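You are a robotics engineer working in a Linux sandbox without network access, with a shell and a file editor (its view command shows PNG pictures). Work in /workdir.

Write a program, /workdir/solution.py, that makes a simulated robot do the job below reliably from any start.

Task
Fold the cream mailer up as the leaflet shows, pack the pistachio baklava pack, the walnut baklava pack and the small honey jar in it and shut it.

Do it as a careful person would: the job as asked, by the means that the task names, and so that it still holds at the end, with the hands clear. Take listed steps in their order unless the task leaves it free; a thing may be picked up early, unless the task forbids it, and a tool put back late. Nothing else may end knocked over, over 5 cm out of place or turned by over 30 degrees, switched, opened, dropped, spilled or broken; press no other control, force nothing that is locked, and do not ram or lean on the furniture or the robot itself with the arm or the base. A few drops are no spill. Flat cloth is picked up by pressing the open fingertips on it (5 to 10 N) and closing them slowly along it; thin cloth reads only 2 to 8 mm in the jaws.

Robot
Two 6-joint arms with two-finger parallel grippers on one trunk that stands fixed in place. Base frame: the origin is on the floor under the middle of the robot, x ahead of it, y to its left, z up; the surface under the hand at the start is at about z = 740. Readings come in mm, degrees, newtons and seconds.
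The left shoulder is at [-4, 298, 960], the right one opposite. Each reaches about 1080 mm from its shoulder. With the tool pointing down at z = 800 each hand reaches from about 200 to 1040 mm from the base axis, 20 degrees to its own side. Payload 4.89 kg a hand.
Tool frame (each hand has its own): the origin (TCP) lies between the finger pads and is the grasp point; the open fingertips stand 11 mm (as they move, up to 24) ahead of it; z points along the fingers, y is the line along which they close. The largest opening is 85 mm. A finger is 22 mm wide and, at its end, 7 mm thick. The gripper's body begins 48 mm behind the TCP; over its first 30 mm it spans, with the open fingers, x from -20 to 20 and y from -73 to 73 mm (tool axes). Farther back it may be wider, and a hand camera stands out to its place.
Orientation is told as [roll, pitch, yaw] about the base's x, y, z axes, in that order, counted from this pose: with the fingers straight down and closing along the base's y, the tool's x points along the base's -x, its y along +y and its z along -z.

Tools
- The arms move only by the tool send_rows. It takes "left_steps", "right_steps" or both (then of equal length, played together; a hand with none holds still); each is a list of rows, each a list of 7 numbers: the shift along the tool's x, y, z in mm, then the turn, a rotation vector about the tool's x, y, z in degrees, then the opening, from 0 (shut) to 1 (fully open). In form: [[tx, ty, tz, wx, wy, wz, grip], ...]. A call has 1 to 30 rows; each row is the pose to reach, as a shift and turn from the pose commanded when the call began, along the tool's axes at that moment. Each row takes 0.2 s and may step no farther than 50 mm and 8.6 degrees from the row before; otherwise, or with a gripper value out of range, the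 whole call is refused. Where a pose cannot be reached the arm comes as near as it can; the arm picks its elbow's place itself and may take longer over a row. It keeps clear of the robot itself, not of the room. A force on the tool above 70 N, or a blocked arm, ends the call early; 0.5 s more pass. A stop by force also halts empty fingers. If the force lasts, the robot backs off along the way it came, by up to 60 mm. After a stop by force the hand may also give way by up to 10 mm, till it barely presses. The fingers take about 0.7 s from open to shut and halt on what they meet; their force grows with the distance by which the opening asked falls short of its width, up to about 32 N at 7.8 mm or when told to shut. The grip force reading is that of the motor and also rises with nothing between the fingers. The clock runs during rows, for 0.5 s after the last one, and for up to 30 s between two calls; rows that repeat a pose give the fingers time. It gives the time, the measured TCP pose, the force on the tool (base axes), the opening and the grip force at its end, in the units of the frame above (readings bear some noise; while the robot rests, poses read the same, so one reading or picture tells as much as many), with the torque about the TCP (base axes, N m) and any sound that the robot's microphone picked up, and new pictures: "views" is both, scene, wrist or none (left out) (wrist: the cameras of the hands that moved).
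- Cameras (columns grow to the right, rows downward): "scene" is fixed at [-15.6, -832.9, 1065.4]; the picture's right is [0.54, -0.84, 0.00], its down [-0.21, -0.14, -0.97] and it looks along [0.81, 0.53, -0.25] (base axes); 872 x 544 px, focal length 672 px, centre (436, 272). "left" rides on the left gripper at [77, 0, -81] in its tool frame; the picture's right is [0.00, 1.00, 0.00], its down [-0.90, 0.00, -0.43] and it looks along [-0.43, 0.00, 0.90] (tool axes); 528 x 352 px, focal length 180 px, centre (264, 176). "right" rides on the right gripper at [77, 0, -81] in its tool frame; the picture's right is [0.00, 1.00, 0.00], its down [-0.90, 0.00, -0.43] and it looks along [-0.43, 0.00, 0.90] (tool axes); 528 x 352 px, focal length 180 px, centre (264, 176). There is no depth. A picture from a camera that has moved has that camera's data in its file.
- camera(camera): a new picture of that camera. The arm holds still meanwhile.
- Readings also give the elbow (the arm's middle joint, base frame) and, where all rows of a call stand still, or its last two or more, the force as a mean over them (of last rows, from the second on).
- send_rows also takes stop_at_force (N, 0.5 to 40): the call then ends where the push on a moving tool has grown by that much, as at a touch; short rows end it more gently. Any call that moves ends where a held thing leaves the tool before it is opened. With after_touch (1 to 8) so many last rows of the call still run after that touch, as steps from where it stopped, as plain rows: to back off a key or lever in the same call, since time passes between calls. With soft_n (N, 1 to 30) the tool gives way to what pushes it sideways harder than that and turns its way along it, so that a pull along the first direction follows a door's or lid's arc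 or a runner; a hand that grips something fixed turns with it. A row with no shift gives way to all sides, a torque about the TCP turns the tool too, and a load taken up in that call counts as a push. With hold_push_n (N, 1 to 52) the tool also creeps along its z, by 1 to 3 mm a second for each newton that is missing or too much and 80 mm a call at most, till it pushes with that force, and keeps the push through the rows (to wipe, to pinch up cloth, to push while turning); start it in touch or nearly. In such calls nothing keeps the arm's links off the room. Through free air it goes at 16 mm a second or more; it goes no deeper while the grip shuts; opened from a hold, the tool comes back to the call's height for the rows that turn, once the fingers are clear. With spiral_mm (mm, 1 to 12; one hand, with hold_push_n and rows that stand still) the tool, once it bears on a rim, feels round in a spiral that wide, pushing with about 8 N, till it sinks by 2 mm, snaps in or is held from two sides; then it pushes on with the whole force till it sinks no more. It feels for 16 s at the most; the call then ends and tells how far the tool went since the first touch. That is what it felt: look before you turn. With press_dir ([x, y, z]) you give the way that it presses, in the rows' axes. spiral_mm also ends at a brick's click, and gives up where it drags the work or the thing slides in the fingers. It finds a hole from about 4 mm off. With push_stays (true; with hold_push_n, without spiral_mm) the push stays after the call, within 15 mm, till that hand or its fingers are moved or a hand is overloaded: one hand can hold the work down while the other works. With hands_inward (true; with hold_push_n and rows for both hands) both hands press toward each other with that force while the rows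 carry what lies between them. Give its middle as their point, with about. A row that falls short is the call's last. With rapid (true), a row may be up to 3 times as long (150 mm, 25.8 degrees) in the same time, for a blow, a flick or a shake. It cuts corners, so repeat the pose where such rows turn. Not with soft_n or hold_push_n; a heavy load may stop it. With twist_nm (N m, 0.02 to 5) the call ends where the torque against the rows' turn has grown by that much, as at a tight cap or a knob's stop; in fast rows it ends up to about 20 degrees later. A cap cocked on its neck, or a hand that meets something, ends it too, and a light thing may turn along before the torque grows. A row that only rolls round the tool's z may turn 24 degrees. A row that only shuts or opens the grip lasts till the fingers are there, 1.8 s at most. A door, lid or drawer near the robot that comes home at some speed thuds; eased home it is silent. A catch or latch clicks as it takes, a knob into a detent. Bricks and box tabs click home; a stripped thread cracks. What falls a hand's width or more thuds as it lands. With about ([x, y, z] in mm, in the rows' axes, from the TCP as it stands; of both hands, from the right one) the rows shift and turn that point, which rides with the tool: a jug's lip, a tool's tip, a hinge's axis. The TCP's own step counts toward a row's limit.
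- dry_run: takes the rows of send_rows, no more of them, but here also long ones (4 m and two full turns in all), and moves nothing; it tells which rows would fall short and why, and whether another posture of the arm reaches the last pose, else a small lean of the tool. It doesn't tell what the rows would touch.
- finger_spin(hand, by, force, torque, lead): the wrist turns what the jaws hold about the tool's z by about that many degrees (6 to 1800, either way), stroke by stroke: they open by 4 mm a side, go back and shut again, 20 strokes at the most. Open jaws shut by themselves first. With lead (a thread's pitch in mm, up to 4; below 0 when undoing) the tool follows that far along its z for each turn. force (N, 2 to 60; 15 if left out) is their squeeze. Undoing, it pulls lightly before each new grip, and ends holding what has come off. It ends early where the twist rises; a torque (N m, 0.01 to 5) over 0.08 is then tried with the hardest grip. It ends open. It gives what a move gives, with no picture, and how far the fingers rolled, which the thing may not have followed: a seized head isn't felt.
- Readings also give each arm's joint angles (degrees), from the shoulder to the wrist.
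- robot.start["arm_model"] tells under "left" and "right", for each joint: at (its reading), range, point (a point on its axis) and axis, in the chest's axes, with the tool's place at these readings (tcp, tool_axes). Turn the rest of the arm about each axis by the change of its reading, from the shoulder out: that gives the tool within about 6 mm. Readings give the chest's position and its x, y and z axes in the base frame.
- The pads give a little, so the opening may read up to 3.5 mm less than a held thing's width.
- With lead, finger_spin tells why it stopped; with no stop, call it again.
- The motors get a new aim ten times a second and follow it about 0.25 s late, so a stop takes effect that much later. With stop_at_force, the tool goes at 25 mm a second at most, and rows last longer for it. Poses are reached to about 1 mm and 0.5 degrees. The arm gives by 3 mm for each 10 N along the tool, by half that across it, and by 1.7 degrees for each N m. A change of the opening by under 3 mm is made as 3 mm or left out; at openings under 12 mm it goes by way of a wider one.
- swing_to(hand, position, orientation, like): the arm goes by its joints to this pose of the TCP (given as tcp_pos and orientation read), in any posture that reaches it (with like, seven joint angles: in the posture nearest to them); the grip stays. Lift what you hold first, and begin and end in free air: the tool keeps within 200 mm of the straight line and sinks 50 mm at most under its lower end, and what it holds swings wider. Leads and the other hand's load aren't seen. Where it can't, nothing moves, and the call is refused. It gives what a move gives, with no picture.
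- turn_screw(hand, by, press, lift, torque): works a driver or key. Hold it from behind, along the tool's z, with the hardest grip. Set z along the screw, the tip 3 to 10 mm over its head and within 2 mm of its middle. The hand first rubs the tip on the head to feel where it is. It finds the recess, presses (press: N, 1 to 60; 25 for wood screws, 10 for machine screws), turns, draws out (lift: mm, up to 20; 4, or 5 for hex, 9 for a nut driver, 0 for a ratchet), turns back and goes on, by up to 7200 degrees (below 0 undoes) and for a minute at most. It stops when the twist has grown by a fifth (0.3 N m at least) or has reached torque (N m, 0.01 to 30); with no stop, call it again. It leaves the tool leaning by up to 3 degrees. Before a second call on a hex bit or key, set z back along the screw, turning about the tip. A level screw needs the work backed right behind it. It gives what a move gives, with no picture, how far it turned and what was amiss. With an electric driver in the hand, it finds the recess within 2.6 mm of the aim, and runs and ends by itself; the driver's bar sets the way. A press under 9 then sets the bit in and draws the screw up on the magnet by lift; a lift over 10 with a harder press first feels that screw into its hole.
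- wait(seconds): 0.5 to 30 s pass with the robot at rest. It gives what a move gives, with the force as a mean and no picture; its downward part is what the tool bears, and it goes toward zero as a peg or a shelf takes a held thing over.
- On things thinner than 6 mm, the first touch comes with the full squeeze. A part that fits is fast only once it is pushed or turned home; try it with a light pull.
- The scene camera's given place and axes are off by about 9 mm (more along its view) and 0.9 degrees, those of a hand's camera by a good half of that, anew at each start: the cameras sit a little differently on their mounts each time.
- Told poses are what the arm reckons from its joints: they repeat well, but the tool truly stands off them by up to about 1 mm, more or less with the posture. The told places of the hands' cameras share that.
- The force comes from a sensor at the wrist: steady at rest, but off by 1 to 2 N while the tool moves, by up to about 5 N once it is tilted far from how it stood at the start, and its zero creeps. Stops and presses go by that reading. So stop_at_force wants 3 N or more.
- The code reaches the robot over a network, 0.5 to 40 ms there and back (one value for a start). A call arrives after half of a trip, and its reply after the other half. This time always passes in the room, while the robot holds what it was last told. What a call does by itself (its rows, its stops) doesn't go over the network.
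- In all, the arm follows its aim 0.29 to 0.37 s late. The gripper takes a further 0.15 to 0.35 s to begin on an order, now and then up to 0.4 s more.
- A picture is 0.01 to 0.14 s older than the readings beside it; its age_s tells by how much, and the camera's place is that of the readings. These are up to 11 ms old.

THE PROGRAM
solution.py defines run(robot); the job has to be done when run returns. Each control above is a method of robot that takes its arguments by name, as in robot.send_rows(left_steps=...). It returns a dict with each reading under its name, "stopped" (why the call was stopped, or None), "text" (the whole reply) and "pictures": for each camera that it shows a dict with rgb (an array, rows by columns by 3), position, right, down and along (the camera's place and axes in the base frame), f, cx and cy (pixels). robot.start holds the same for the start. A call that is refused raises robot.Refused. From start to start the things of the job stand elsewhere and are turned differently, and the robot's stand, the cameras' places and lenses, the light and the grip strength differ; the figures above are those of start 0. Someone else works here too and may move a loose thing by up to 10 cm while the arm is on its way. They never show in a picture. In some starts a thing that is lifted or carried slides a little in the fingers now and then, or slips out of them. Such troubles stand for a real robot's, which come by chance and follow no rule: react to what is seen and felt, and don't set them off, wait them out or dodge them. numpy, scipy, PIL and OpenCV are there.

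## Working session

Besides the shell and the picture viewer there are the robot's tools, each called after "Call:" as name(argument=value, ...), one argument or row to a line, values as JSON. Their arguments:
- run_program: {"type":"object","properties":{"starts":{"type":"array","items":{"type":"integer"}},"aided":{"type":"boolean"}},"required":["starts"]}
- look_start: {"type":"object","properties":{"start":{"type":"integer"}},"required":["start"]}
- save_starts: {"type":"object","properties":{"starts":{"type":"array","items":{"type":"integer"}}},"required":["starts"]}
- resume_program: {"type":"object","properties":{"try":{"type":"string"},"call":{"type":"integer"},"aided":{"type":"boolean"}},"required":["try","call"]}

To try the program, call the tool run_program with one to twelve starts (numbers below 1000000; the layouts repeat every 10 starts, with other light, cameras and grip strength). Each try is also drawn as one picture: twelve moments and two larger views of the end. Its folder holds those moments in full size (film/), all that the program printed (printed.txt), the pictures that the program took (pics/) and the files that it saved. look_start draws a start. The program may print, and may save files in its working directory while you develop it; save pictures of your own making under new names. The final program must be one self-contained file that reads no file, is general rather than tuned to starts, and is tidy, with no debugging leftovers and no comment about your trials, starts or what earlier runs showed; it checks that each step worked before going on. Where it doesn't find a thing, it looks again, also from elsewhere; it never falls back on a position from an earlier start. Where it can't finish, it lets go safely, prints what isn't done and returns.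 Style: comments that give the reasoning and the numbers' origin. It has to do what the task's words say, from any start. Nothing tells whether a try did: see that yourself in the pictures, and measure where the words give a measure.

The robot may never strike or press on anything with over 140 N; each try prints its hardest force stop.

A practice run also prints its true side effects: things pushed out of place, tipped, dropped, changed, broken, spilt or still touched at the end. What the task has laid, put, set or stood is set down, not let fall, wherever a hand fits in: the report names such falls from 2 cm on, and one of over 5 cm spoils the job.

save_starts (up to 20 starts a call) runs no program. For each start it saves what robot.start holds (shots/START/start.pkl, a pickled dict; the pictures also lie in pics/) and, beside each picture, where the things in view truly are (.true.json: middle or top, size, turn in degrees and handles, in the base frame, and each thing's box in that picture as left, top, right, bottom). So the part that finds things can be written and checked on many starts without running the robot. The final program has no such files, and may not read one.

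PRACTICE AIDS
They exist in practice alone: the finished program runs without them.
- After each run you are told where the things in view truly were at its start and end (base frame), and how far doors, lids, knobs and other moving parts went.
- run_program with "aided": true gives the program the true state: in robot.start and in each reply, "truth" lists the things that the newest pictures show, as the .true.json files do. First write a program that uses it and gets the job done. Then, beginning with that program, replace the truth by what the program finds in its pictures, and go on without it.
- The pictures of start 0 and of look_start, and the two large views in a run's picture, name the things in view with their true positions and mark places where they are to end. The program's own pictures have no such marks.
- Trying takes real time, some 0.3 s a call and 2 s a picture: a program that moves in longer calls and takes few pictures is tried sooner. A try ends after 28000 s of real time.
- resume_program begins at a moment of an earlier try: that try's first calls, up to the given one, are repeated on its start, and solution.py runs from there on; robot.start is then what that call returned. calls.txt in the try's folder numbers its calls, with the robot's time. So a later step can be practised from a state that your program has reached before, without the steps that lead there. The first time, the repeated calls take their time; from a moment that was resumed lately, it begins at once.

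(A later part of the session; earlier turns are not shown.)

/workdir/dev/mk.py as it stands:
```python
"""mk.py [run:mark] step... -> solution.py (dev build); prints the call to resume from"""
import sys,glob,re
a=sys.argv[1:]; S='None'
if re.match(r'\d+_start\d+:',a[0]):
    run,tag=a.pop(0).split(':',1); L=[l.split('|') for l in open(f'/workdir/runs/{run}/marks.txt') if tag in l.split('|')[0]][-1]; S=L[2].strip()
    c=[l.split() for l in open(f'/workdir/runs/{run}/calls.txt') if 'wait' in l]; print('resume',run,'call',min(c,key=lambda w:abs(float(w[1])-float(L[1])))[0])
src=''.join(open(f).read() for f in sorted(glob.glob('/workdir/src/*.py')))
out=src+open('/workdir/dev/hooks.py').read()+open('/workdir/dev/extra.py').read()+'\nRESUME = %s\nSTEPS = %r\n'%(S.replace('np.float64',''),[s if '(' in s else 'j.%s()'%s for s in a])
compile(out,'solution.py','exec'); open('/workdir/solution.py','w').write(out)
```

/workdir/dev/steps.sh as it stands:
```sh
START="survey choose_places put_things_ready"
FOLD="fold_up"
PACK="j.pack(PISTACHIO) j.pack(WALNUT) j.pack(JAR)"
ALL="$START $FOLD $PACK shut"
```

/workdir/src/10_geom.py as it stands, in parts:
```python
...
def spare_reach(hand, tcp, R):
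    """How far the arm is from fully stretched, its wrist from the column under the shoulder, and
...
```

```bash
cd /workdir && cat runs/087_start54/log.txt | cut -c1-230
```

```text
== drop(j,p=200,w=150,s=110) 488.4
see 0 r m 0.59 moved [ 1. -2.  1.] err [ 1. -0.  1.]  | tR=91 wR=8 lid=-10 iR=88 oR=90 feR=90 beR=90 front=90 back=89 tL=93
  pick pistachio baklava pack right 69.75234352530342 [ 0.  0. -1.]
  seen (array([ 681. , -626.1,  161.3]), np.float64(0.965427678916149)) [-1.6 -0.3 -1. ]
  gap 43.9 19.6
  DROP pistachio baklava pack [181.9 -28.2  75. ] height 40.0
  LIES [181.9 -27.7  14. ] 0 90.3053472168695
  lost pistachio baklava pack
  down [ -76.  -187.2   37.1] [ 0.3 -1.3  0.2]
see 1 r m 0.57 moved [-0.  0. -0.] err [0. 0. 1.]  | 
  inside 2 pist ('0.90', array([181.9, -27.3])) true [182.8 -25.5  14. ]
see 3 r m 0.58 moved [ 0.  0. -0.] err [0. 0. 1.]  | 
  inside 4 pist ('0.91', array([181.6, -27.7])) true [182.8 -25.5  14. ]
  pick pistachio baklava pack right 69.7588892201668 [ 0.  0. -1.]
  seen (array([ 623.5, -500.4,  165.4]), np.float64(0.9451431629649452)) [-1.2  0.3  0.3]
  gap 43.9 19.3
  held 5 off (tool) [ 1.6 -0.1  0. ] tilt 0
   ! stopped in row 6 (right hand): the force on the tool changed by as much as was asked; the commanded pose now lies on the row's line, as far along as the tool got
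  down [ 0.1 -0.   0.5] [-0.4 -0.8  1.4]
see 6 r m 0.57 moved [-0.  0. -0.] err [-0.  0.  0.]  | 
  inside 7 pist ('0.95', array([-18. ,   2.6])) true [-17.5  -0.5  17. ]
see 8 r m 0.55 moved [-10.   1.  -0.] err [ 1. -0.  0.]  | 
  inside 9 pist ('0.93', array([-42.6,   4.9])) true [-41.   -1.7  17. ]
== j.pack(PISTACHIO) 600.4
  pick walnut baklava pack right 40.03803271386429 [ 0.4 -0.2 -0.9]
  seen (array([ 469.1, -639.7,  150.9]), np.float64(0.958222187352895)) [ 0.7 -0.7 -1.1]
  gap 43.9 22.0
  DROP walnut baklava pack [157.1 -78.1  90. ] height 57.573595861736635
  LIES [157.4 -73.4  14. ] 0 83.9480177196898
  lost walnut baklava pack
  down [-103.9 -116.2   55.9] [-1.7 -1.2  0.3]
see 10 r m 0.56 moved [-0. -0. -0.] err [ 1. -0. -0.]  | 
  inside 11 waln ('0.94', array([155.5, -72.9])) true [158.4 -73.5  14. ]
see 12 r m 0.56 moved [0. 0. 0.] err [ 1. -0.  0.]  | 
  inside 13 waln ('0.91', array([155.9, -72.6])) true [158.4 -73.5  14. ]
  pick walnut baklava pack right 61.375477506926494 [ 0.4 -0.2 -0.9]
  seen (array([ 589.3, -454.8,  158.3]), np.float64(0.9582224325230181)) [ 0.8 -0.4  0.1]
  gap 43.9 19.4
  held 14 off (tool) [ 0.8 -0.4 -0.3] tilt 0
   ! stopped in row 6 (right hand): the force on the tool changed by as much as was asked; the commanded pose now lies on the row's line, as far along as the tool got
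  down [ 0.5  0.  -0. ] [-0.9 -0.4  1.2]
see 15 r m 0.55 moved [-0.  0. -0.] err [ 0. -0. -0.]  | 
  inside 16 waln ('0.96', array([18.3,  2.7])) true [18.9 -1.1 17. ]
see 17 r m 0.55 moved [-3.  0. -0.] err [-0. -1. -0.]  | 
  inside 18 waln ('0.94', array([-4. ,  2.7])) true [-4.8 -1.3 17. ]
== j.pack(WALNUT) 689.3
  pick small honey jar right 65.28595223529739 [ 0.1 -0.2 -1. ]
  seen (array([ 610.8, -696.2,    0. ]), np.float64(0.7071509576144489)) [0.3 0.3 0. ]
  gap 41.6 19.3
  DROP small honey jar [153.9 -20.4  97.9] height 55.01599359139004
  LIES [165.9 -12.9  16. ] 0 -173.5951059468731
  lost small honey jar
  down [-37.7 -97.6  54.2] [-0.5 -1.5  0.1]
see 19 r m 0.56 moved [ 0. -0. -0.] err [-0. -1. -0.]  | 
  inside 20 smal ('0.67', array([164.3, -14.1])) true [165.4 -14.7  16. ]
see 21 r m 0.54 moved [0. 0. 0.] err [-0. -1. -0.]  | 
  inside 22 smal ('0.68', array([164.3, -14.9])) true [165.4 -14.7  16. ]
  pick small honey jar right 68.36436234394496 [ 0.  0. -1.]
  seen (array([ 644. , -473.9,    0. ]), np.float64(0.7386718002676629)) [-0.1  0.   0. ]
  gap 41.6 18.8
  held 23 off (tool) [0.2 0.1 0.3] tilt 1
   ! stopped in row 6 (right hand): the force on the tool changed by as much as was asked; the commanded pose now lies on the row's line, as far along as the tool got
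  down [0.6 0.3 0.8] [-0.4 -0.8  1.8]
see 24 r m 0.55 moved [-0. -0. -0.] err [-0. -1. -0.] tuck+5 | 
  inside 25 smal ('0.71', array([47.4, -9.1])) true [ 46.3 -10.4  19. ]
== j.pack(JAR) 767.3
TRUE [ 701. -318. -105.] tR=90.9 wR=7.9 lid=-9.7 iR=88.4 oR=89.5 feR=89.5 beR=89.5 tuck=-0.0 front=89.7 back=89.4 tL=92.6 iL=86.7 wL=0.0 feL=89.5 oL=89.6 beL=89.5 [('pist', array([-49. ,  -2.8,  17. ]), np.float64(0.0)), ('waln', 
== tell(j) 771.0
```

```bash
cd /workdir && . dev/steps.sh; python3 dev/mk.py 084_start54:fold_up 'drop(j,p=1,w=15,s=1)' $PACK 'tell(j)'
```

```text
resume 084_start54 call 206
```

Call:
resume_program(
  try="084_start54",
  call=206,
  aided=true,
)

```text
start 54: the program ran to its end; ended at 589 s after 50 calls; force stops 0; side effects: pistachio baklava pack was let fall 5 cm into its place; picture: runs/088_start54/film.png
truly, at the start (base frame, mm): cream mailer middle [747.0, -294.0, 741.0], turned -159.0 degrees; pistachio baklava pack middle [946.0, -121.0, 754.0], turned 64.0 degrees; cream mailer inside top [748.0, -298.0, 743.0], turned -159.0 degrees; walnut baklava pack middle [1064.0, -195.0, 754.0], turned 4.0 degrees; small honey jar middle [574.0, -590.0, 756.0], turned 45.0 degrees; cream mailer front wall middle [716.0, -213.0, 741.0], turned to 0.0 degrees (shut 90.0, open 0.0); cream mailer left front ear middle [823.0, -173.0, 741.0], turned to -0.0 degrees (shut 90.0, open 0.0); cream mailer right front ear middle [609.0, -255.0, 741.0], turned to -0.0 degrees (shut 90.0, open 0.0); cream mailer right lid wing middle [711.0, -493.0, 741.0], turned to 0.0 degrees (shut 90.0, open 0.0); cream mailer right back ear middle [670.0, -415.0, 741.0], turned to 0.0 degrees (shut 90.0, open 0.0); cream mailer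 right inner wall middle [568.0, -363.0, 741.0], turned to 0.0 degrees (shut 90.0, open 0.0); cream mailer right wall top middle [599.0, -351.0, 741.0], turned to 0.0 degrees (shut 90.0, open 0.0); cream mailer right outer wall middle [631.0, -339.0, 741.0], turned to -0.0 degrees (shut 90.0, open 0.0); cream mailer left outer wall middle [862.0, -250.0, 741.0], turned to -0.0 degrees (shut 90.0, open 0.0); cream mailer left wall top middle [894.0, -238.0, 741.0], turned to 0.0 degrees (shut 90.0, open 0.0); cream mailer lid middle [808.0, -455.0, 741.0], turned to -0.0 degrees (shut 90.0, open 0.0)
truly, at the end (base frame, mm): cream mailer middle [696.0, -330.0, 741.0], turned -105.0 degrees; pistachio baklava pack middle [681.0, -309.0, 785.0], turned -14.0 degrees; cream mailer inside top [699.0, -331.0, 743.0], turned -105.0 degrees; walnut baklava pack middle [467.0, -639.0, 754.0], turned -29.0 degrees; small honey jar middle [610.0, -696.0, 756.0], turned -12.0 degrees; cream mailer right wall top middle [673.0, -417.0, 802.0], turned to 90.6 degrees (shut 90.0, open 0.0)
truly, parts that move: cream mailer front wall turns from 90 (shut) to 0 (open) degrees: 0 at the start, 0 to 89.7 on the way, 89.6 at the end; cream mailer left front ear turns from 90 (shut) to 0 (open) degrees: -0 at the start, -0 to 89.5 on the way, 89.5 at the end; cream mailer right front ear turns from 90 (shut) to 0 (open) degrees: -0 at the start, -0 to -0 on the way, -0 at the end; cream mailer right lid wing turns from 90 (shut) to 0 (open) degrees: 0 at the start, 0 to 7.9 on the way, 7.9 at the end; cream mailer right back ear turns from 90 (shut) to 0 (open) degrees: 0 at the start, 0 to 0 on the way, 0 at the end; cream mailer right inner wall turns from 90 (shut) to 0 (open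) degrees: 0 at the start, 0 to 88.7 on the way, 88.7 at the end; cream mailer right wall top turns from 90 (shut) to 0 (open) degrees: 0 at the start, 0 to 91.9 on the way, 90.6 at the end; cream mailer right outer wall turns from 90 (shut) to 0 (open) degrees: -0 at the start, -0 to 89.7 on the way, 89.5 at the end
TROUBLE j.pack(PISTACHIO) the pistachio baklava pack is not to be seen
```

```bash
cd /workdir && cat runs/088_start54/log.txt | cut -c1-330
```

```text
== drop(j,p=1,w=15,s=1) 488.4
see 0 r m 0.59 moved [ 0. -2.  1.] err [ 0. -0.  1.]  | tR=91 wR=8 lid=-10 iR=89 oR=90 front=90 back=89 tL=93 feL=90 iL=87
  pick pistachio baklava pack right 69.75234352530342 [ 0.  0. -1.]
  seen (array([ 682.5, -626.7,  161.6]), np.float64(0.9673101036681208)) [-0.1 -0.9 -0.7]
  gap 43.9 19.8
  DROP pistachio baklava pack [-18. -25. 118.] height 83.0
  LIES [-17.1 -19.2  45. ] 47 90.24445346565454
  lost pistachio baklava pack
  down [-24.    5.7  80. ] [ 0.3 -0.6  1. ]
see 1 r m 0.59 moved [-0. -0. -0.] err [ 0. -1.  0.]  | 
  inside 2 pist None true [-16.4 -19.9  45. ]
see 3 r m 0.59 moved [ 0. -0.  0.] err [ 0. -1.  1.]  | 
  inside 4 pist None true [-16.4 -19.9  45. ]
TROUBLE j.pack(PISTACHIO) the pistachio baklava pack is not to be seen
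```

```bash
cd /workdir && for f in runs/0[4-8]*/log.txt; do awk -v r=$(basename $(dirname $f)) '/^  gap /{g=NR} /left the tool/{ if (g && NR-g<=3) print r": "$0} /^  lost/{print r": "$0} /held [0-9]+ off/{ if ($0 !~ /tilt [01]$/ || $0 ~ /[ \[-][3-9]\.|[0-9][0-9]\./) print r": "$0}' $f; done | cut -c1-170; grep -n -A12 'pick pist' runs/084_start50/log.txt | cut -c1-200 | head -70
```

```text
049_start20:    ! stopped in row 6 (right hand): the held thing left the tool; the commanded pose is now the measured one
049_start21:    ! stopped in row 5 (right hand): the held thing left the tool; the commanded pose is now the measured one
049_start21:    ! stopped in row 5 (right hand): the held thing left the tool; the commanded pose is now the measured one
055_start21:   held 1 off (tool) [3.2 0.  0.2] tilt 1
057_start22:   held 17 off (tool) [-3.1  0.2  2.8] tilt 1
057_start24:   held 23 off (tool) [3.6 0.3 3.6] tilt 3
057_start27:   held 15 off (tool) [1.2 0.1 7. ] tilt 1
057_start27:   held 22 off (tool) [2.6 0.4 5.7] tilt 2
058_start23:   held 0 off (tool) [ 2.5 -0.   3.6] tilt 1
058_start33:   held 23 off (tool) [ 3.3 -0.3 -1.8] tilt 0
061_start32:   held 1 off (tool) [-2.3 -0.8  3.6] tilt 1
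063_start39:   held 0 off (tool) [ 1.1 -1.9  3.4] tilt 1
082_start50:    ! heard: thud / stopped in row 11 (right hand): the held thing left the tool; the commanded pose is now the measured one
082_start50:   lost pistachio baklava pack
084_start50:   held 0 off (tool) [ 0.1 -0.1  9.2] tilt 1
084_start52:    ! stopped in row 5 (left hand): the held thing left the tool; the commanded pose is now the measured one
084_start52:   lost walnut baklava pack
084_start52:   held 27 off (tool) [ 1.7 -0.4  6.7] tilt 2
087_start54:   lost pistachio baklava pack
087_start54:   lost walnut baklava pack
087_start54:   lost small honey jar
088_start54:   lost pistachio baklava pack
7:  pick pistachio baklava pack right 31.2577545847351 [ 0.  0. -1.]
8-  seen (array([ 864.8, -106.4,  119.3]), np.float64(0.9605980246810465)) [-1.3  1.4 -0.4]
9-  gap 44.0 24.6
10-  held 0 off (tool) [ 0.1 -0.1  9.2] tilt 1
11-   ! stopped in row 3 (right hand): the force on the tool changed by as much as was asked; the commanded pose now lies on the row's line, as far along as the tool got
12-  down [ 0.8  0.2 10.3] [ 0.3 -1.1  1.3]
13-ready? walnut baklava pack -30.406513396961653
14-  to [ 485.5 -622.9  -25.5] [340. 140.   0.]
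15-  pick walnut baklava pack right 8.056599495195304 [ 0.5 -0.2 -0.8]
16-  seen (array([1040.4, -183.8,  159. ]), np.float64(0.9619275763425356)) [-1.5  2.8 -1.5]
17-  gap 44.0 24.2
18-  held 1 off (tool) [ 2.   0.1 -0.8] tilt 0
19-   ! stopped in row 6 (right hand): the force on the tool changed by as much as was asked; the commanded pose now lies on the row's line, as far along as the tool got
--
78:  pick pistachio baklava pack right 31.260903323226767 [ 0.  0. -1.]
79-  seen (array([ 655. , -651.9,  159. ]), np.float64(0.9556468928286608)) [-1.3  0.1  0.4]
80-  gap 44.0 24.0
81-  held 16 off (tool) [0.  0.  0.5] tilt 0
82-   ! stopped in row 6 (right hand): the force on the tool changed by as much as was asked; the commanded pose now lies on the row's line, as far along as the tool got
83-  down [ 0.6 -0.1  0.6] [ 0.9 -0.9  1.1]
84-see 17 r m 0.56 moved [-0.  0. -1.] err [ 1.  0. -0.]  | 
85-  inside 18 pist ('0.96', array([-17.5,   5.9])) true [-16.7   0.7  17. ]
86-see 19 r m 0.55 moved [-9.  0. -1.] err [ 1. -0. -1.]  | 
87-  inside 20 pist ('0.94', array([-42.8,   4.2])) true [-42.4   0.   17. ]
88-== j.pack(PISTACHIO) 526.7
89-  pick walnut baklava pack right 48.37716653645623 [ 0.4 -0.2 -0.9]
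90-  seen (array([ 485.5, -622.5,  154.2]), np.float64(0.9647043183479938)) [ 0.2 -0.3  0. ]
```

```bash
cd /workdir && grep -n -B5 -A14 'lost walnut' runs/084_start52/log.txt | cut -c1-200; grep -n -B4 -A3 'lost pist' runs/082_start50/log.txt | cut -c1-200; grep -n -B3 -A3 'left the tool' runs/049_start2[01]/log.txt | grep -A4 -B2 '  gap' | cut -c1-200 | head -40
```

```text
99-== j.pack(PISTACHIO) 614.5
100-  pick walnut baklava pack left 69.47365696166048 [ 0.  0. -1.]
101-  seen (array([859.9, 596.6,  -4.1]), np.float64(0.9399826832513252)) [1.2 1.2 0.4]
102-  gap 43.9 25.4
103-   ! stopped in row 5 (left hand): the held thing left the tool; the commanded pose is now the measured one
104:  lost walnut baklava pack
105-  down [ 88.3 413.4  37.9] [-0.4  0.3  0.1]
106-see 23 r m 0.54 moved [-0. -0. -0.] err [ 0. -0.  1.]  | 
107-  inside 24 waln None true [-454.5  -94.1   14. ]
108-see 25 r m 0.52 moved [-0. -0. -0.] err [-0. -0.  1.]  | 
109-  inside 26 waln None true [-454.5  -94.1   14. ]
110-  pick walnut baklava pack left 69.35320092940168 [ 0.  0. -1.]
111-  seen (array([869.8, 544.6, 165.3]), np.float64(0.9419092438406337)) [-0.1  0.3 -0.5]
112-  gap 43.9 25.4
113-  held 27 off (tool) [ 1.7 -0.4  6.7] tilt 2
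114-   ! stopped in row 4 (left hand): the force on the tool changed by as much as was asked; the commanded pose now lies on the row's line, as far along as the tool got
115-  down [ 0.4 -0.3  7.6] [ 0.6 -0.5  0.8]
116-see 28 r m 0.53 moved [-0.  0. -0.] err [-0. -0.  1.]  | 
117-  inside 29 waln ('0.95', array([19.1,  4.5])) true [18.7 -1.4 17. ]
118-see 30 r m 0.53 moved [-5.  0.  0.] err [ 1. -0.  1.]  | 
77-  pick pistachio baklava pack right 49.29953101877209 [ 0.3 -0.5 -0.8]
78-  seen (array([ 865.1, -106.7,  120. ]), np.float64(0.9543909685086156)) [ 0.7  1.1 -0.1]
79-  gap 44.0 24.7
80-   ! heard: thud / stopped in row 11 (right hand): the held thing left the tool; the commanded pose is now the measured one
81:  lost pistachio baklava pack
82-  down [ 29.3  62.5 258.4] [ 0.9 -0.1  0.4]
83-   ! heard: thud, thud
84-see 15 r m 0.58 moved [ 1. -1. -1.] err [-0. -1.  0.]  | 
runs/049_start20/log.txt-57-  pick small honey jar right 65.26030181698971 [-0.  -0.2 -1. ]
runs/049_start20/log.txt-58-  seen (array([ 433.7, -520.5,    0. ]), np.float64(0.6510523755169466)) [-0.3 -0.5  0. ]
runs/049_start20/log.txt-59-  gap 41.5 17.1
runs/049_start20/log.txt:60:   ! stopped in row 6 (right hand): the held thing left the tool; the commanded pose is now the measured one
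runs/049_start20/log.txt-61-  pick small honey jar right 68.34253098557694 [ 0.  0. -1.]
runs/049_start20/log.txt-62-  seen (array([ 441.1, -519.2,    0. ]), np.float64(0.5299076264624922)) [ 2.7 -0.5  0. ]
runs/049_start20/log.txt-63-  gap 41.5 17.7
--
runs/049_start21/log.txt-13-  pick walnut baklava pack right 50.28967598095125 [ 0.5  0.  -0.9]
runs/049_start21/log.txt-14-  seen (array([ 989.2, -287.6,    3.7]), np.float64(0.9629671067352875)) [ 0.4 -0.9  0. ]
runs/049_start21/log.txt-15-  gap 44.0 21.1
runs/049_start21/log.txt:16:   ! stopped in row 5 (right hand): the held thing left the tool; the commanded pose is now the measured one
runs/049_start21/log.txt-17-  down [-0.  -0.3 -3.4] [-0.3 -0.2  1. ]
runs/049_start21/log.txt-18-ready? walnut baklava pack -1
runs/049_start21/log.txt-19-  to [ 486.9 -623.2  -25.5] [340. 140.   0.]
--
runs/049_start21/log.txt-60-  pick pistachio baklava pack right 69.73656690452319 [ 0.  0. -1.]
runs/049_start21/log.txt-61-  seen (array([ 628. , -652.3,  158.3]), np.float64(0.9604350535775316)) [0.2 0.1 0. ]
runs/049_start21/log.txt-62-  gap 44.0 20.8
runs/049_start21/log.txt:63:   ! stopped in row 5 (right hand): the held thing left the tool; the commanded pose is now the measured one
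runs/049_start21/log.txt-64-  down [-0.9 -0.8 -2.9] [0.3 0.4 0. ]
runs/049_start21/log.txt-65-see 15 r m 0.59 moved [ 0. -0.  0.] err [1. 0. 1.]  | 
runs/049_start21/log.txt-66-  pick walnut baklava pack right 50.374656610389295 [ 0.4 -0.2 -0.9]
```

```bash
cd /workdir && . dev/steps.sh; python3 dev/mk.py $ALL
```

```text
(no output)
```

Call:
run_program(
  starts=[59,55,57,58,51,62],
  aided=true,
)

```text
start 59: the program ran to its end; ended at 756 s after 344 calls; force stops 0; side effects: small honey jar was let fall 4 cm into its place; picture: runs/089_start59/film.png
truly, at the start (base frame, mm): cream mailer middle [746.0, 281.0, 741.0], turned -82.0 degrees; pistachio baklava pack middle [931.0, 489.0, 754.0], turned 4.0 degrees; cream mailer inside top [750.0, 281.0, 743.0], turned -82.0 degrees; walnut baklava pack middle [735.0, 563.0, 754.0], turned 151.0 degrees; small honey jar middle [735.0, 10.0, 756.0], turned -177.0 degrees; cream mailer right front ear middle [677.0, 155.0, 741.0], turned to -0.0 degrees (shut 90.0, open 0.0); cream mailer right inner wall middle [772.0, 92.0, 741.0], turned to 0.0 degrees (shut 90.0, open 0.0); cream mailer right wall top middle [767.0, 125.0, 741.0], turned to 0.0 degrees (shut 90.0, open 0.0); cream mailer right outer wall middle [763.0, 158.0, 741.0], turned to -0.0 degrees (shut 90.0, open 0.0); cream mailer front wall middle [660.0, 269.0, 741.0], turned to 0.0 degrees (shut 90.0, open 0.0); cream mailer left front ear middle [645.0, 383.0, 741.0], turned to -0.0 degrees (shut 90.0, open 0.0); cream mailer left inner wall middle [719.0, 470.0, 741.0], turned to 0.0 degrees (shut 90.0, open 0.0); cream mailer left wall top middle [724.0, 437.0, 741.0], turned to 0.0 degrees (shut 90.0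, open 0.0); cream mailer right back ear middle [846.0, 179.0, 741.0], turned to 0.0 degrees (shut 90.0, open 0.0); cream mailer left outer wall middle [728.0, 404.0, 741.0], turned to -0.0 degrees (shut 90.0, open 0.0); cream mailer back wall middle [832.0, 293.0, 741.0], turned to -0.0 degrees (shut 90.0, open 0.0)
truly, at the end (base frame, mm): cream mailer middle [713.0, 240.0, 741.0], turned -90.0 degrees; pistachio baklava pack middle [712.0, 192.0, 757.0], turned 0.0 degrees; cream mailer inside top [717.0, 240.0, 743.0], turned -90.0 degrees; walnut baklava pack middle [714.0, 236.0, 757.0], turned -180.0 degrees; small honey jar middle [708.0, 212.0, 792.0], turned 177.0 degrees; cream mailer front wall middle [656.0, 240.0, 772.0], turned to 89.4 degrees (shut 90.0, open 0.0); cream mailer left wall top middle [713.0, 330.0, 803.0], turned to 88.2 degrees (shut 90.0, open 0.0); cream mailer tuck flap middle [793.0, 240.0, 937.0], turned to -0.0 degrees (shut 90.0, open 0.0); cream mailer left lid wing middle [776.0, 344.0, 858.0], turned to 8.4 degrees (shut 90.0, open 0.0); cream mailer left inner wall middle [713.0, 326.0, 773.0], turned to 91.1 degrees (shut 90.0, open 0.0); cream mailer left outer wall middle [713.0, 333.0, 772.0], turned to 89.5 degrees (shut 90.0, open 0.0); cream mailer lid middle [779.0, 240.0, 857.0], turned to -8.9 degrees (shut 90.0, open 0.0); cream mailer right wall top middle [713.0, 150.0, 802.0], turned to 93.3 degrees (shut 90.0, open 0.0); cream mailer left back ear middle [745.0, 330.0, 771.0], turned to 89.5 degrees (shut 90.0, open 0.0); cream mailer right inner wall middle [713.0, 153.0, 772.0], turned to 86.0 degrees (shut 90.0, open 0.0); cream mailer right outer wall middle [713.0, 146.0, 772.0], turned to 89.6 degrees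 (shut 90.0, open 0.0)
truly, parts that move: cream mailer right front ear turns from 90 (shut) to 0 (open) degrees: -0 at the start, -27.9 to 164.3 on the way, 89.5 at the end; cream mailer right inner wall turns from 90 (shut) to 0 (open) degrees: 0 at the start, 0 to 100.9 on the way, 86 at the end; cream mailer right wall top turns from 90 (shut) to 0 (open) degrees: 0 at the start, 0 to 98.9 on the way, 93.3 at the end; cream mailer right outer wall turns from 90 (shut) to 0 (open) degrees: -0 at the start, -0 to 90.4 on the way, 89.6 at the end; cream mailer front wall turns from 90 (shut) to 0 (open) degrees: 0 at the start, 0 to 147 on the way, 89.4 at the end; cream mailer left front ear turns from 90 (shut) to 0 (open) degrees: -0 at the start, -27.9 to 163.7 on the way, 89.5 at the end; cream mailer left inner wall turns from 90 (shut) to 0 (open) degrees: 0 at the start, 0 to 110.4 on the way, 91.1 at the end; cream mailer left wall top turns from 90 (shut) to 0 (open) degrees: 0 at the start, -0.1 to 99.1 on the way, 88.2 at the end
TROUBLE j.pack(JAR) the small honey jar cannot be picked up

start 55: the program ran to its end; ended at 859 s after 386 calls; force stops 0; side effects: none; picture: runs/089_start55/film.png
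truly, at the start (base frame, mm): cream mailer middle [705.0, -354.0, 741.0], turned -163.0 degrees; pistachio baklava pack middle [904.0, -58.0, 754.0], turned 48.0 degrees; cream mailer inside top [706.0, -357.0, 743.0], turned -163.0 degrees; walnut baklava pack middle [941.0, -171.0, 754.0], turned 137.0 degrees; small honey jar middle [526.0, -590.0, 756.0], turned -117.0 degrees; cream mailer right back ear middle [621.0, -470.0, 741.0], turned to 0.0 degrees (shut 90.0, open 0.0); cream mailer right lid wing middle [657.0, -550.0, 741.0], turned to 0.0 degrees (shut 90.0, open 0.0); cream mailer right inner wall middle [522.0, -411.0, 741.0], turned to 0.0 degrees (shut 90.0, open 0.0); cream mailer right wall top middle [554.0, -401.0, 741.0], turned to 0.0 degrees (shut 90.0, open 0.0); cream mailer right outer wall middle [586.0, -391.0, 741.0], turned to -0.0 degrees (shut 90.0, open 0.0); cream mailer back wall middle [731.0, -437.0, 741.0], turned to -0.0 degrees (shut 90.0, open 0.0); cream mailer lid middle [756.0, -518.0, 741.0], turned to -0.0 degrees (shut 90.0, open 0.0); cream mailer right front ear middle [569.0, -306.0, 741.0], turned to -0.0 degrees (shut 90.0, open 0.0); cream mailer tuck flap middle [781.0, -596.0, 741.0], turned to -0.0 degrees (shut 90.0, open 0.0); cream mailer left front ear middle [789.0, -237.0, 741.0], turned to -0.0 degrees (shut 90.0, open 0.0); cream mailer front wall middle [679.0, -271.0, 741.0], turned to 0.0 degrees (shut 90.0, open 0.0)
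truly, at the end (base frame, mm): cream mailer middle [711.0, -306.0, 741.0], turned -109.0 degrees; pistachio baklava pack middle [722.0, -259.0, 757.0], turned -20.0 degrees; cream mailer inside top [715.0, -307.0, 743.0], turned -109.0 degrees; walnut baklava pack middle [706.0, -301.0, 757.0], turned 161.0 degrees; small honey jar middle [682.0, -346.0, 759.0], turned -17.0 degrees; cream mailer right wall top middle [682.0, -391.0, 802.0], turned to 90.9 degrees (shut 90.0, open 0.0); cream mailer front wall middle [657.0, -287.0, 772.0], turned to 89.5 degrees (shut 90.0, open 0.0); cream mailer tuck flap middle [660.0, -288.0, 771.0], turned to 88.1 degrees (shut 90.0, open 0.0); cream mailer right lid wing middle [685.0, -384.0, 778.0], turned to 89.0 degrees (shut 90.0, open 0.0); cream mailer right outer wall middle [681.0, -394.0, 772.0], turned to 89.5 degrees (shut 90.0, open 0.0); cream mailer right inner wall middle [683.0, -387.0, 772.0], turned to 88.4 degrees (shut 90.0, open 0.0); cream mailer lid middle [712.0, -306.0, 800.0], turned to 91.5 degrees (shut 90.0, open 0.0); cream mailer left wall top middle [740.0, -220.0, 803.0], turned to 88.6 degrees (shut 90.0, open 0.0); cream mailer left lid wing middle [739.0, -228.0, 778.0], turned to 89.0 degrees (shut 90.0, open 0.0); cream mailer back wall middle [764.0, -324.0, 772.0], turned to 90.9 degrees (shut 90.0, open 0.0); cream mailer left inner wall middle [739.0, -224.0, 773.0], turned to 90.7 degrees (shut 90.0, open 0.0)
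truly, parts that move: cream mailer right back ear turns from 90 (shut) to 0 (open) degrees: 0 at the start, -33.2 to 160.2 on the way, 89.5 at the end; cream mailer right lid wing turns from 90 (shut) to 0 (open) degrees: 0 at the start, 0 to 92.6 on the way, 89 at the end; cream mailer right inner wall turns from 90 (shut) to 0 (open) degrees: 0 at the start, 0 to 109.7 on the way, 88.4 at the end; cream mailer right wall top turns from 90 (shut) to 0 (open) degrees: 0 at the start, 0 to 98.6 on the way, 90.9 at the end; cream mailer right outer wall turns from 90 (shut) to 0 (open) degrees: -0 at the start, -0 to 90.4 on the way, 89.5 at the end; cream mailer back wall turns from 90 (shut) to 0 (open) degrees: -0 at the start, -1.5 to 148.3 on the way, 90.9 at the end; cream mailer lid turns from 90 (shut) to 0 (open) degrees: -0 at the start, -21.6 to 91.5 on the way, 91.5 at the end; cream mailer right front ear turns from 90 (shut) to 0 (open) degrees: -0 at the start, -47 to 163.6 on the way, 89.5 at the end

start 57: the program ran to its end; ended at 728 s after 306 calls; force stops 0; side effects: none; picture: runs/089_start57/film.png
truly, at the start (base frame, mm): cream mailer middle [787.0, 249.0, 741.0], turned -83.0 degrees; pistachio baklava pack middle [735.0, 582.0, 754.0], turned -75.0 degrees; cream mailer inside top [791.0, 250.0, 743.0], turned -83.0 degrees; walnut baklava pack middle [901.0, 619.0, 754.0], turned -10.0 degrees; small honey jar middle [741.0, -57.0, 756.0], turned -45.0 degrees; cream mailer right front ear middle [717.0, 124.0, 741.0], turned to -0.0 degrees (shut 90.0, open 0.0); cream mailer right inner wall middle [811.0, 60.0, 741.0], turned to 0.0 degrees (shut 90.0, open 0.0); cream mailer right wall top middle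 [807.0, 93.0, 741.0], turned to 0.0 degrees (shut 90.0, open 0.0); cream mailer right outer wall middle [803.0, 126.0, 741.0], turned to -0.0 degrees (shut 90.0, open 0.0); cream mailer left front ear middle [688.0, 352.0, 741.0], turned to -0.0 degrees (shut 90.0, open 0.0); cream mailer left inner wall middle [763.0, 439.0, 741.0], turned to 0.0 degrees (shut 90.0, open 0.0); cream mailer front wall middle [701.0, 238.0, 741.0], turned to 0.0 degrees (shut 90.0, open 0.0); cream mailer left wall top middle [767.0, 406.0, 741.0], turned to 0.0 degrees (shut 90.0, open 0.0); cream mailer right back ear middle [887.0, 146.0, 741.0], turned to 0.0 degrees (shut 90.0, open 0.0); cream mailer left outer wall middle [772.0, 372.0, 741.0], turned to -0.0 degrees (shut 90.0, open 0.0)
truly, at the end (base frame, mm): cream mailer left wall top middle [714.0, 276.0, 803.0], turned to 89.6 degrees (shut 90.0, open 0.0); cream mailer front wall middle [661.0, 183.0, 772.0], turned to 89.5 degrees (shut 90.0, open 0.0); cream mailer tuck flap middle [664.0, 183.0, 771.0], turned to 88.1 degrees (shut 90.0, open 0.0); cream mailer lid middle [719.0, 186.0, 800.0], turned to 91.5 degrees (shut 90.0, open 0.0); cream mailer left lid wing middle [715.0, 268.0, 778.0], turned to 89.0 degrees (shut 90.0, open 0.0); cream mailer left inner wall middle [714.0, 272.0, 773.0], turned to 89.7 degrees (shut 90.0, open 0.0); cream mailer left outer wall middle [714.0, 279.0, 772.0], turned to 89.5 degrees (shut 90.0, open 0.0); cream mailer right wall top middle [722.0, 96.0, 802.0], turned to 92.5 degrees (shut 90.0, open 0.0); cream mailer right inner wall middle [722.0, 99.0, 772.0], turned to 86.8 degrees (shut 90.0, open 0.0); cream mailer right outer wall middle [722.0, 92.0, 772.0],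 turned to 89.6 degrees (shut 90.0, open 0.0)
truly, parts that move: cream mailer right front ear turns from 90 (shut) to 0 (open) degrees: -0 at the start, -31.5 to 162.6 on the way, 89.5 at the end; cream mailer right inner wall turns from 90 (shut) to 0 (open) degrees: 0 at the start, 0 to 108.1 on the way, 86.8 at the end; cream mailer right wall top turns from 90 (shut) to 0 (open) degrees: 0 at the start, 0 to 98.9 on the way, 92.5 at the end; cream mailer right outer wall turns from 90 (shut) to 0 (open) degrees: -0 at the start, -0 to 90.4 on the way, 89.6 at the end; cream mailer left front ear turns from 90 (shut) to 0 (open) degrees: -0 at the start, -31.5 to 162 on the way, 89.5 at the end; cream mailer left inner wall turns from 90 (shut) to 0 (open) degrees: 0 at the start, 0 to 107.2 on the way, 89.7 at the end; cream mailer front wall turns from 90 (shut) to 0 (open) degrees: 0 at the start, 0 to 147.8 on the way, 89.5 at the end; cream mailer left wall top turns from 90 (shut) to 0 (open) degrees: 0 at the start, -0.1 to 98.6 on the way, 89.6 at the end

start 58: the program ran to its end; ended at 744 s after 313 calls; force stops 0; side effects: none; picture: runs/089_start58/film.png
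truly, at the start (base frame, mm): cream mailer middle [699.0, -322.0, 741.0], turned -126.0 degrees; pistachio baklava pack middle [934.0, -87.0, 754.0], turned -95.0 degrees; cream mailer inside top [702.0, -324.0, 743.0], turned -126.0 degrees; walnut baklava pack middle [978.0, -278.0, 754.0], turned -11.0 degrees; small honey jar middle [618.0, -639.0, 756.0], turned -164.0 degrees; cream mailer right inner wall middle [587.0, -477.0, 741.0], turned to 0.0 degrees (shut 90.0, open 0.0); cream mailer right wall top middle [607.0, -450.0, 741.0], turned to 0.0 degrees (shut 90.0, open 0.0); cream mailer right outer wall middle [626.0, -422.0, 741.0], turned to -0.0 degrees (shut 90.0, open 0.0); cream mailer right back ear middle [701.0, -465.0, 741.0], turned to 0.0 degrees (shut 90.0, open 0.0); cream mailer right front ear middle [562.0, -365.0, 741.0], turned to -0.0 degrees (shut 90.0, open 0.0); cream mailer left front ear middle [697.0, -178.0, 741.0], turned to -0.0 degrees (shut 90.0, open 0.0); cream mailer right lid wing middle [778.0, -508.0, 741.0], turned to 0.0 degrees (shut 90.0, open 0.0); cream mailer front wall middle [629.0, -271.0, 741.0], turned to 0.0 degrees (shut 90.0, open 0.0); cream mailer back wall middle [770.0, -373.0, 741.0], turned to -0.0 degrees (shut 90.0, open 0.0); cream mailer left wall top middle [791.0, -194.0, 741.0], turned to 0.0 degrees (shut 90.0, open 0.0); cream mailer left outer wall middle [772.0, -221.0, 741.0], turned to -0.0 degrees (shut 90.0, open 0.0)
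truly, at the end (base frame, mm): cream mailer middle [707.0, -322.0, 741.0], turned -106.0 degrees; pistachio baklava pack middle [720.0, -273.0, 757.0], turned 165.0 degrees; cream mailer inside top [711.0, -323.0, 743.0], turned -106.0 degrees; walnut baklava pack middle [710.0, -318.0, 757.0], turned -15.0 degrees; small honey jar middle [687.0, -368.0, 759.0], turned -59.0 degrees; cream mailer right wall top middle [682.0, -408.0, 803.0], turned to 90.0 degrees (shut 90.0, open 0.0); cream mailer front wall middle [652.0, -306.0, 772.0], turned to 89.5 degrees (shut 90.0, open 0.0); cream mailer tuck flap middle [655.0, -307.0, 771.0], turned to 88.1 degrees (shut 90.0, open 0.0); cream mailer lid middle [707.0, -322.0, 800.0], turned to 91.5 degrees (shut 90.0, open 0.0); cream mailer right lid wing middle [685.0, -401.0, 778.0], turned to 89.0 degrees (shut 90.0, open 0.0); cream mailer right outer wall middle [681.0, -412.0, 772.0], turned to 89.5 degrees (shut 90.0, open 0.0); cream mailer right inner wall middle [683.0, -405.0, 773.0], turned to 89.3 degrees (shut 90.0, open 0.0); cream mailer left wall top middle [731.0, -235.0, 803.0], turned to 90.4 degrees (shut 90.0, open 0.0); cream mailer left lid wing middle [730.0, -243.0, 778.0], turned to 89.0 degrees (shut 90.0, open 0.0); cream mailer left inner wall middle [730.0, -238.0, 772.0], turned to 88.9 degrees (shut 90.0, open 0.0); cream mailer left outer wall middle [732.0, -232.0, 772.0], turned to 89.5 degrees (shut 90.0, open 0.0)
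truly, parts that move: cream mailer right inner wall turns from 90 (shut) to 0 (open) degrees: 0 at the start, -0.1 to 108.9 on the way, 89.3 at the end; cream mailer right wall top turns from 90 (shut) to 0 (open) degrees: 0 at the start, 0 to 98.9 on the way, 90 at the end; cream mailer right outer wall turns from 90 (shut) to 0 (open) degrees: -0 at the start, -0 to 90.4 on the way, 89.5 at the end; cream mailer right back ear turns from 90 (shut) to 0 (open) degrees: 0 at the start, -44.9 to 160.4 on the way, 89.5 at the end; cream mailer right front ear turns from 90 (shut) to 0 (open) degrees: -0 at the start, -38.6 to 163 on the way, 89.5 at the end; cream mailer left front ear turns from 90 (shut) to 0 (open) degrees: -0 at the start, -38.6 to 161.9 on the way, 89.5 at the end; cream mailer right lid wing turns from 90 (shut) to 0 (open) degrees: 0 at the start, 0 to 93.1 on the way, 89 at the end; cream mailer front wall turns from 90 (shut) to 0 (open) degrees: 0 at the start, 0 to 149.4 on the way, 89.5 at the end

start 51: the program ran to its end; ended at 844 s after 363 calls; force stops 0; side effects: none; picture: runs/089_start51/film.png
truly, at the start (base frame, mm): cream mailer middle [747.0, -359.0, 741.0], turned -119.0 degrees; pistachio baklava pack middle [940.0, -162.0, 754.0], turned 164.0 degrees; cream mailer inside top [750.0, -361.0, 743.0], turned -119.0 degrees; walnut baklava pack middle [988.0, -287.0, 754.0], turned -177.0 degrees; small honey jar middle [407.0, -549.0, 756.0], turned 0.0 degrees; cream mailer right front ear middle [616.0, -418.0, 741.0], turned to -0.0 degrees (shut 90.0, open 0.0); cream mailer right inner wall middle [654.0, -526.0, 741.0], turned to 0.0 degrees (shut 90.0, open 0.0); cream mailer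 right wall top middle [670.0, -497.0, 741.0], turned to 0.0 degrees (shut 90.0, open 0.0); cream mailer right outer wall middle [687.0, -468.0, 741.0], turned to -0.0 degrees (shut 90.0, open 0.0); cream mailer left front ear middle [728.0, -217.0, 741.0], turned to -0.0 degrees (shut 90.0, open 0.0); cream mailer front wall middle [671.0, -317.0, 741.0], turned to 0.0 degrees (shut 90.0, open 0.0)
truly, at the end (base frame, mm): cream mailer middle [708.0, -306.0, 741.0], turned -109.0 degrees; pistachio baklava pack middle [725.0, -260.0, 757.0], turned 161.0 degrees; cream mailer inside top [712.0, -307.0, 743.0], turned -109.0 degrees; walnut baklava pack middle [708.0, -301.0, 757.0], turned 161.0 degrees; small honey jar middle [685.0, -352.0, 759.0], turned 104.0 degrees; cream mailer right wall top middle [679.0, -391.0, 802.0], turned to 91.9 degrees (shut 90.0, open 0.0); cream mailer front wall middle [654.0, -287.0, 772.0], turned to 89.5 degrees (shut 90.0, open 0.0); cream mailer tuck flap middle [657.0, -288.0, 771.0], turned to 88.1 degrees (shut 90.0, open 0.0); cream mailer right lid wing middle [682.0, -384.0, 778.0], turned to 89.0 degrees (shut 90.0, open 0.0); cream mailer right outer wall middle [678.0, -394.0, 772.0], turned to 89.6 degrees (shut 90.0, open 0.0); cream mailer right inner wall middle [680.0, -387.0, 772.0], turned to 87.4 degrees (shut 90.0, open 0.0); cream mailer lid middle [709.0, -306.0, 800.0], turned to 91.5 degrees (shut 90.0, open 0.0); cream mailer left wall top middle [737.0, -220.0, 802.0], turned to 92.3 degrees (shut 90.0, open 0.0); cream mailer left lid wing middle [736.0, -228.0, 778.0], turned to 89.0 degrees (shut 90.0, open 0.0); cream mailer back wall middle [761.0, -324.0, 772.0], turned to 90.9 degrees (shut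 90.0, open 0.0); cream mailer left outer wall middle [739.0, -217.0, 772.0], turned to 89.6 degrees (shut 90.0, open 0.0)
truly, parts that move: cream mailer right front ear turns from 90 (shut) to 0 (open) degrees: -0 at the start, -52.1 to 165.8 on the way, 89.5 at the end; cream mailer right inner wall turns from 90 (shut) to 0 (open) degrees: 0 at the start, -0.1 to 110.1 on the way, 87.4 at the end; cream mailer right wall top turns from 90 (shut) to 0 (open) degrees: 0 at the start, 0 to 98.7 on the way, 91.9 at the end; cream mailer right outer wall turns from 90 (shut) to 0 (open) degrees: -0 at the start, -0 to 90.4 on the way, 89.6 at the end; cream mailer left front ear turns from 90 (shut) to 0 (open) degrees: -0 at the start, -52.1 to 163.1 on the way, 89.5 at the end; cream mailer front wall turns from 90 (shut) to 0 (open) degrees: 0 at the start, 0 to 153 on the way, 89.5 at the end; cream mailer right back ear turns from 90 (shut) to 0 (open) degrees: 0 at the start, -50.3 to 160 on the way, 89.5 at the end; cream mailer back wall turns from 90 (shut) to 0 (open) degrees: -0 at the start, -1.6 to 152.5 on the way, 90.9 at the end

start 62: the program ran to its end; ended at 787 s after 329 calls; force stops 0; side effects: none; picture: runs/089_start62/film.png
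truly, at the start (base frame, mm): cream mailer middle [796.0, 337.0, 741.0], turned -107.0 degrees; pistachio baklava pack middle [742.0, 548.0, 754.0], turned -100.0 degrees; cream mailer inside top [799.0, 336.0, 743.0], turned -107.0 degrees; walnut baklava pack middle [858.0, 596.0, 754.0], turned 177.0 degrees; small honey jar middle [963.0, -67.0, 756.0], turned 180.0 degrees; cream mailer right inner wall middle [738.0, 155.0, 741.0], turned to 0.0 degrees (shut 90.0, open 0.0); cream mailer right wall top middle [748.0, 186.0, 741.0], turned to 0.0 degrees (shut 90.0, open 0.0); cream mailer right front ear middle [680.0, 253.0, 741.0], turned to -0.0 degrees (shut 90.0, open 0.0); cream mailer right outer wall middle [759.0, 219.0, 741.0], turned to -0.0 degrees (shut 90.0, open 0.0); cream mailer right back ear middle [843.0, 202.0, 741.0], turned to 0.0 degrees (shut 90.0, open 0.0)
truly, at the end (base frame, mm): cream mailer middle [767.0, 126.0, 741.0], turned -89.0 degrees; cream mailer front wall middle [710.0, 124.0, 772.0], turned to 89.5 degrees (shut 90.0, open 0.0); cream mailer left wall top middle [765.0, 216.0, 803.0], turned to 89.3 degrees (shut 90.0, open 0.0); cream mailer tuck flap middle [713.0, 125.0, 771.0], turned to 88.1 degrees (shut 90.0, open 0.0); cream mailer left lid wing middle [766.0, 208.0, 778.0], turned to 89.0 degrees (shut 90.0, open 0.0); cream mailer left outer wall middle [765.0, 219.0, 772.0], turned to 89.5 degrees (shut 90.0, open 0.0); cream mailer left inner wall middle [765.0, 212.0, 773.0], turned to 90.0 degrees (shut 90.0, open 0.0); cream mailer lid middle [767.0, 126.0, 800.0], turned to 91.5 degrees (shut 90.0, open 0.0); cream mailer right wall top middle [768.0, 35.0, 802.0], turned to 91.6 degrees (shut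 90.0, open 0.0); cream mailer right lid wing middle [769.0, 43.0, 778.0], turned to 89.0 degrees (shut 90.0, open 0.0)
truly, parts that move: cream mailer right inner wall turns from 90 (shut) to 0 (open) degrees: 0 at the start, 0 to 108.1 on the way, 87.7 at the end; cream mailer right wall top turns from 90 (shut) to 0 (open) degrees: 0 at the start, 0 to 99.1 on the way, 91.6 at the end; cream mailer right front ear turns from 90 (shut) to 0 (open) degrees: -0 at the start, -34.8 to 160.8 on the way, 90 at the end; cream mailer right outer wall turns from 90 (shut) to 0 (open) degrees: -0 at the start, -0 to 90.4 on the way, 89.6 at the end; cream mailer right back ear turns from 90 (shut) to 0 (open) degrees: 0 at the start, -30.3 to 161 on the way, 89.5 at the end; cream mailer front wall turns from 90 (shut) to 0 (open) degrees: 0 at the start, 0 to 148.5 on the way, 89.5 at the end; cream mailer left front ear turns from 90 (shut) to 0 (open) degrees: -0 at the start, -34.8 to 163.5 on the way, 89.5 at the end; cream mailer left outer wall turns from 90 (shut) to 0 (open) degrees: -0 at the start, -0 to 90.4 on the way, 89.5 at the end
```

```bash
cd /workdir; sed -n '/j.pack(WALNUT)/,$p' runs/089_start59/log.txt | cut -c1-230 | head -50; grep -n 'small honey jar\|lost' runs/089_start59/log.txt | head -12 | cut -c1-150; grep -c . runs/089_start59/calls.txt; cat runs/089_start59/marks.txt | cut -c1-30;  grep -l 'lost ' runs/089*/log.txt
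```

```text
== j.pack(WALNUT) 642.0
  pick small honey jar left 68.20095121853421 [ 0.  0. -1.]
  seen (array([681.3, -69.9,   0. ]), np.float64(0.7388582827459951)) [ 0.3 -0.3  0. ]
  gap 35.2 0.0
  pick small honey jar left 67.31793243385226 [ 0.  0. -1.]
  seen (array([ 688.8, -141.2,    0. ]), np.float64(0.7047421715823099)) [ 0.5 -1.4  0. ]
  gap 41.5 20.4
   ! stopped in row 16 (left hand): the held thing left the tool; the commanded pose is now the measured one
  lost small honey jar
  down [-22.3 -64.5  79.8] [-0.7  0.4 -0.2]
see 27 l m 0.56 moved [-0. -0.  0.] err [ 1. -1.  0.]  | 
  inside 28 smal None true [28. -5. 52.]
see 29 l m 0.53 moved [-0. -0. -0.] err [ 1. -1. -0.]  | 
  inside 30 smal None true [28. -5. 52.]
  pick small honey jar left 32.934453130424345 [ 0.2 -0.1 -1. ]
  pick small honey jar left 24.173017127902188 [ 0.2 -0.1 -1. ]
  pick small honey jar left 33.49990707985732 [ 0.2 -0.1 -1. ]
  pick small honey jar left 32.16155030771237 [ 0.2 -0.1 -1. ]
  pick small honey jar left 29.48626180384671 [ 0.2 -0.1 -1. ]
  pick small honey jar left 32.562728423511274 [ 0.2 -0.1 -1. ]
  pick small honey jar left 32.23766148009137 [ 0.2 -0.1 -1. ]
  pick small honey jar left 32.53198854156838 [ 0.2 -0.1 -1. ]
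TROUBLE j.pack(JAR) the small honey jar cannot be picked up
7:ready? small honey jar -inf
9:  pick small honey jar left 69.80479273042778 [ 0.  0. -1.]
17:ready? small honey jar 56.4999999999999
20:ready? small honey jar 56.4999999999999
23:ready? small honey jar 56.4999999999999
106:  pick small honey jar left 68.20095121853421 [ 0.  0. -1.]
109:  pick small honey jar left 67.31793243385226 [ 0.  0. -1.]
113:  lost small honey jar
119:  pick small honey jar left 32.934453130424345 [ 0.2 -0.1 -1. ]
120:  pick small honey jar left 24.173017127902188 [ 0.2 -0.1 -1. ]
121:  pick small honey jar left 33.49990707985732 [ 0.2 -0.1 -1. ]
122:  pick small honey jar left 32.16155030771237 [ 0.2 -0.1 -1. ]
344
j.survey()|27.6|{'box': [744.2
j.choose_places()|30.6|{'box':
j.put_things_ready()|56.5|{'bo
back|228.0|{'box': [638.0, 248
front|280.7|{'box': [639.33, 2
ears|385.4|{'box': [640.29, 25
j.fold_up()|511.8|{'box': [640
j.pack(PISTACHIO)|592.6|{'box'
j.pack(WALNUT)|645.1|{'box': [
runs/089_start55/log.txt
runs/089_start57/log.txt
runs/089_start59/log.txt
```

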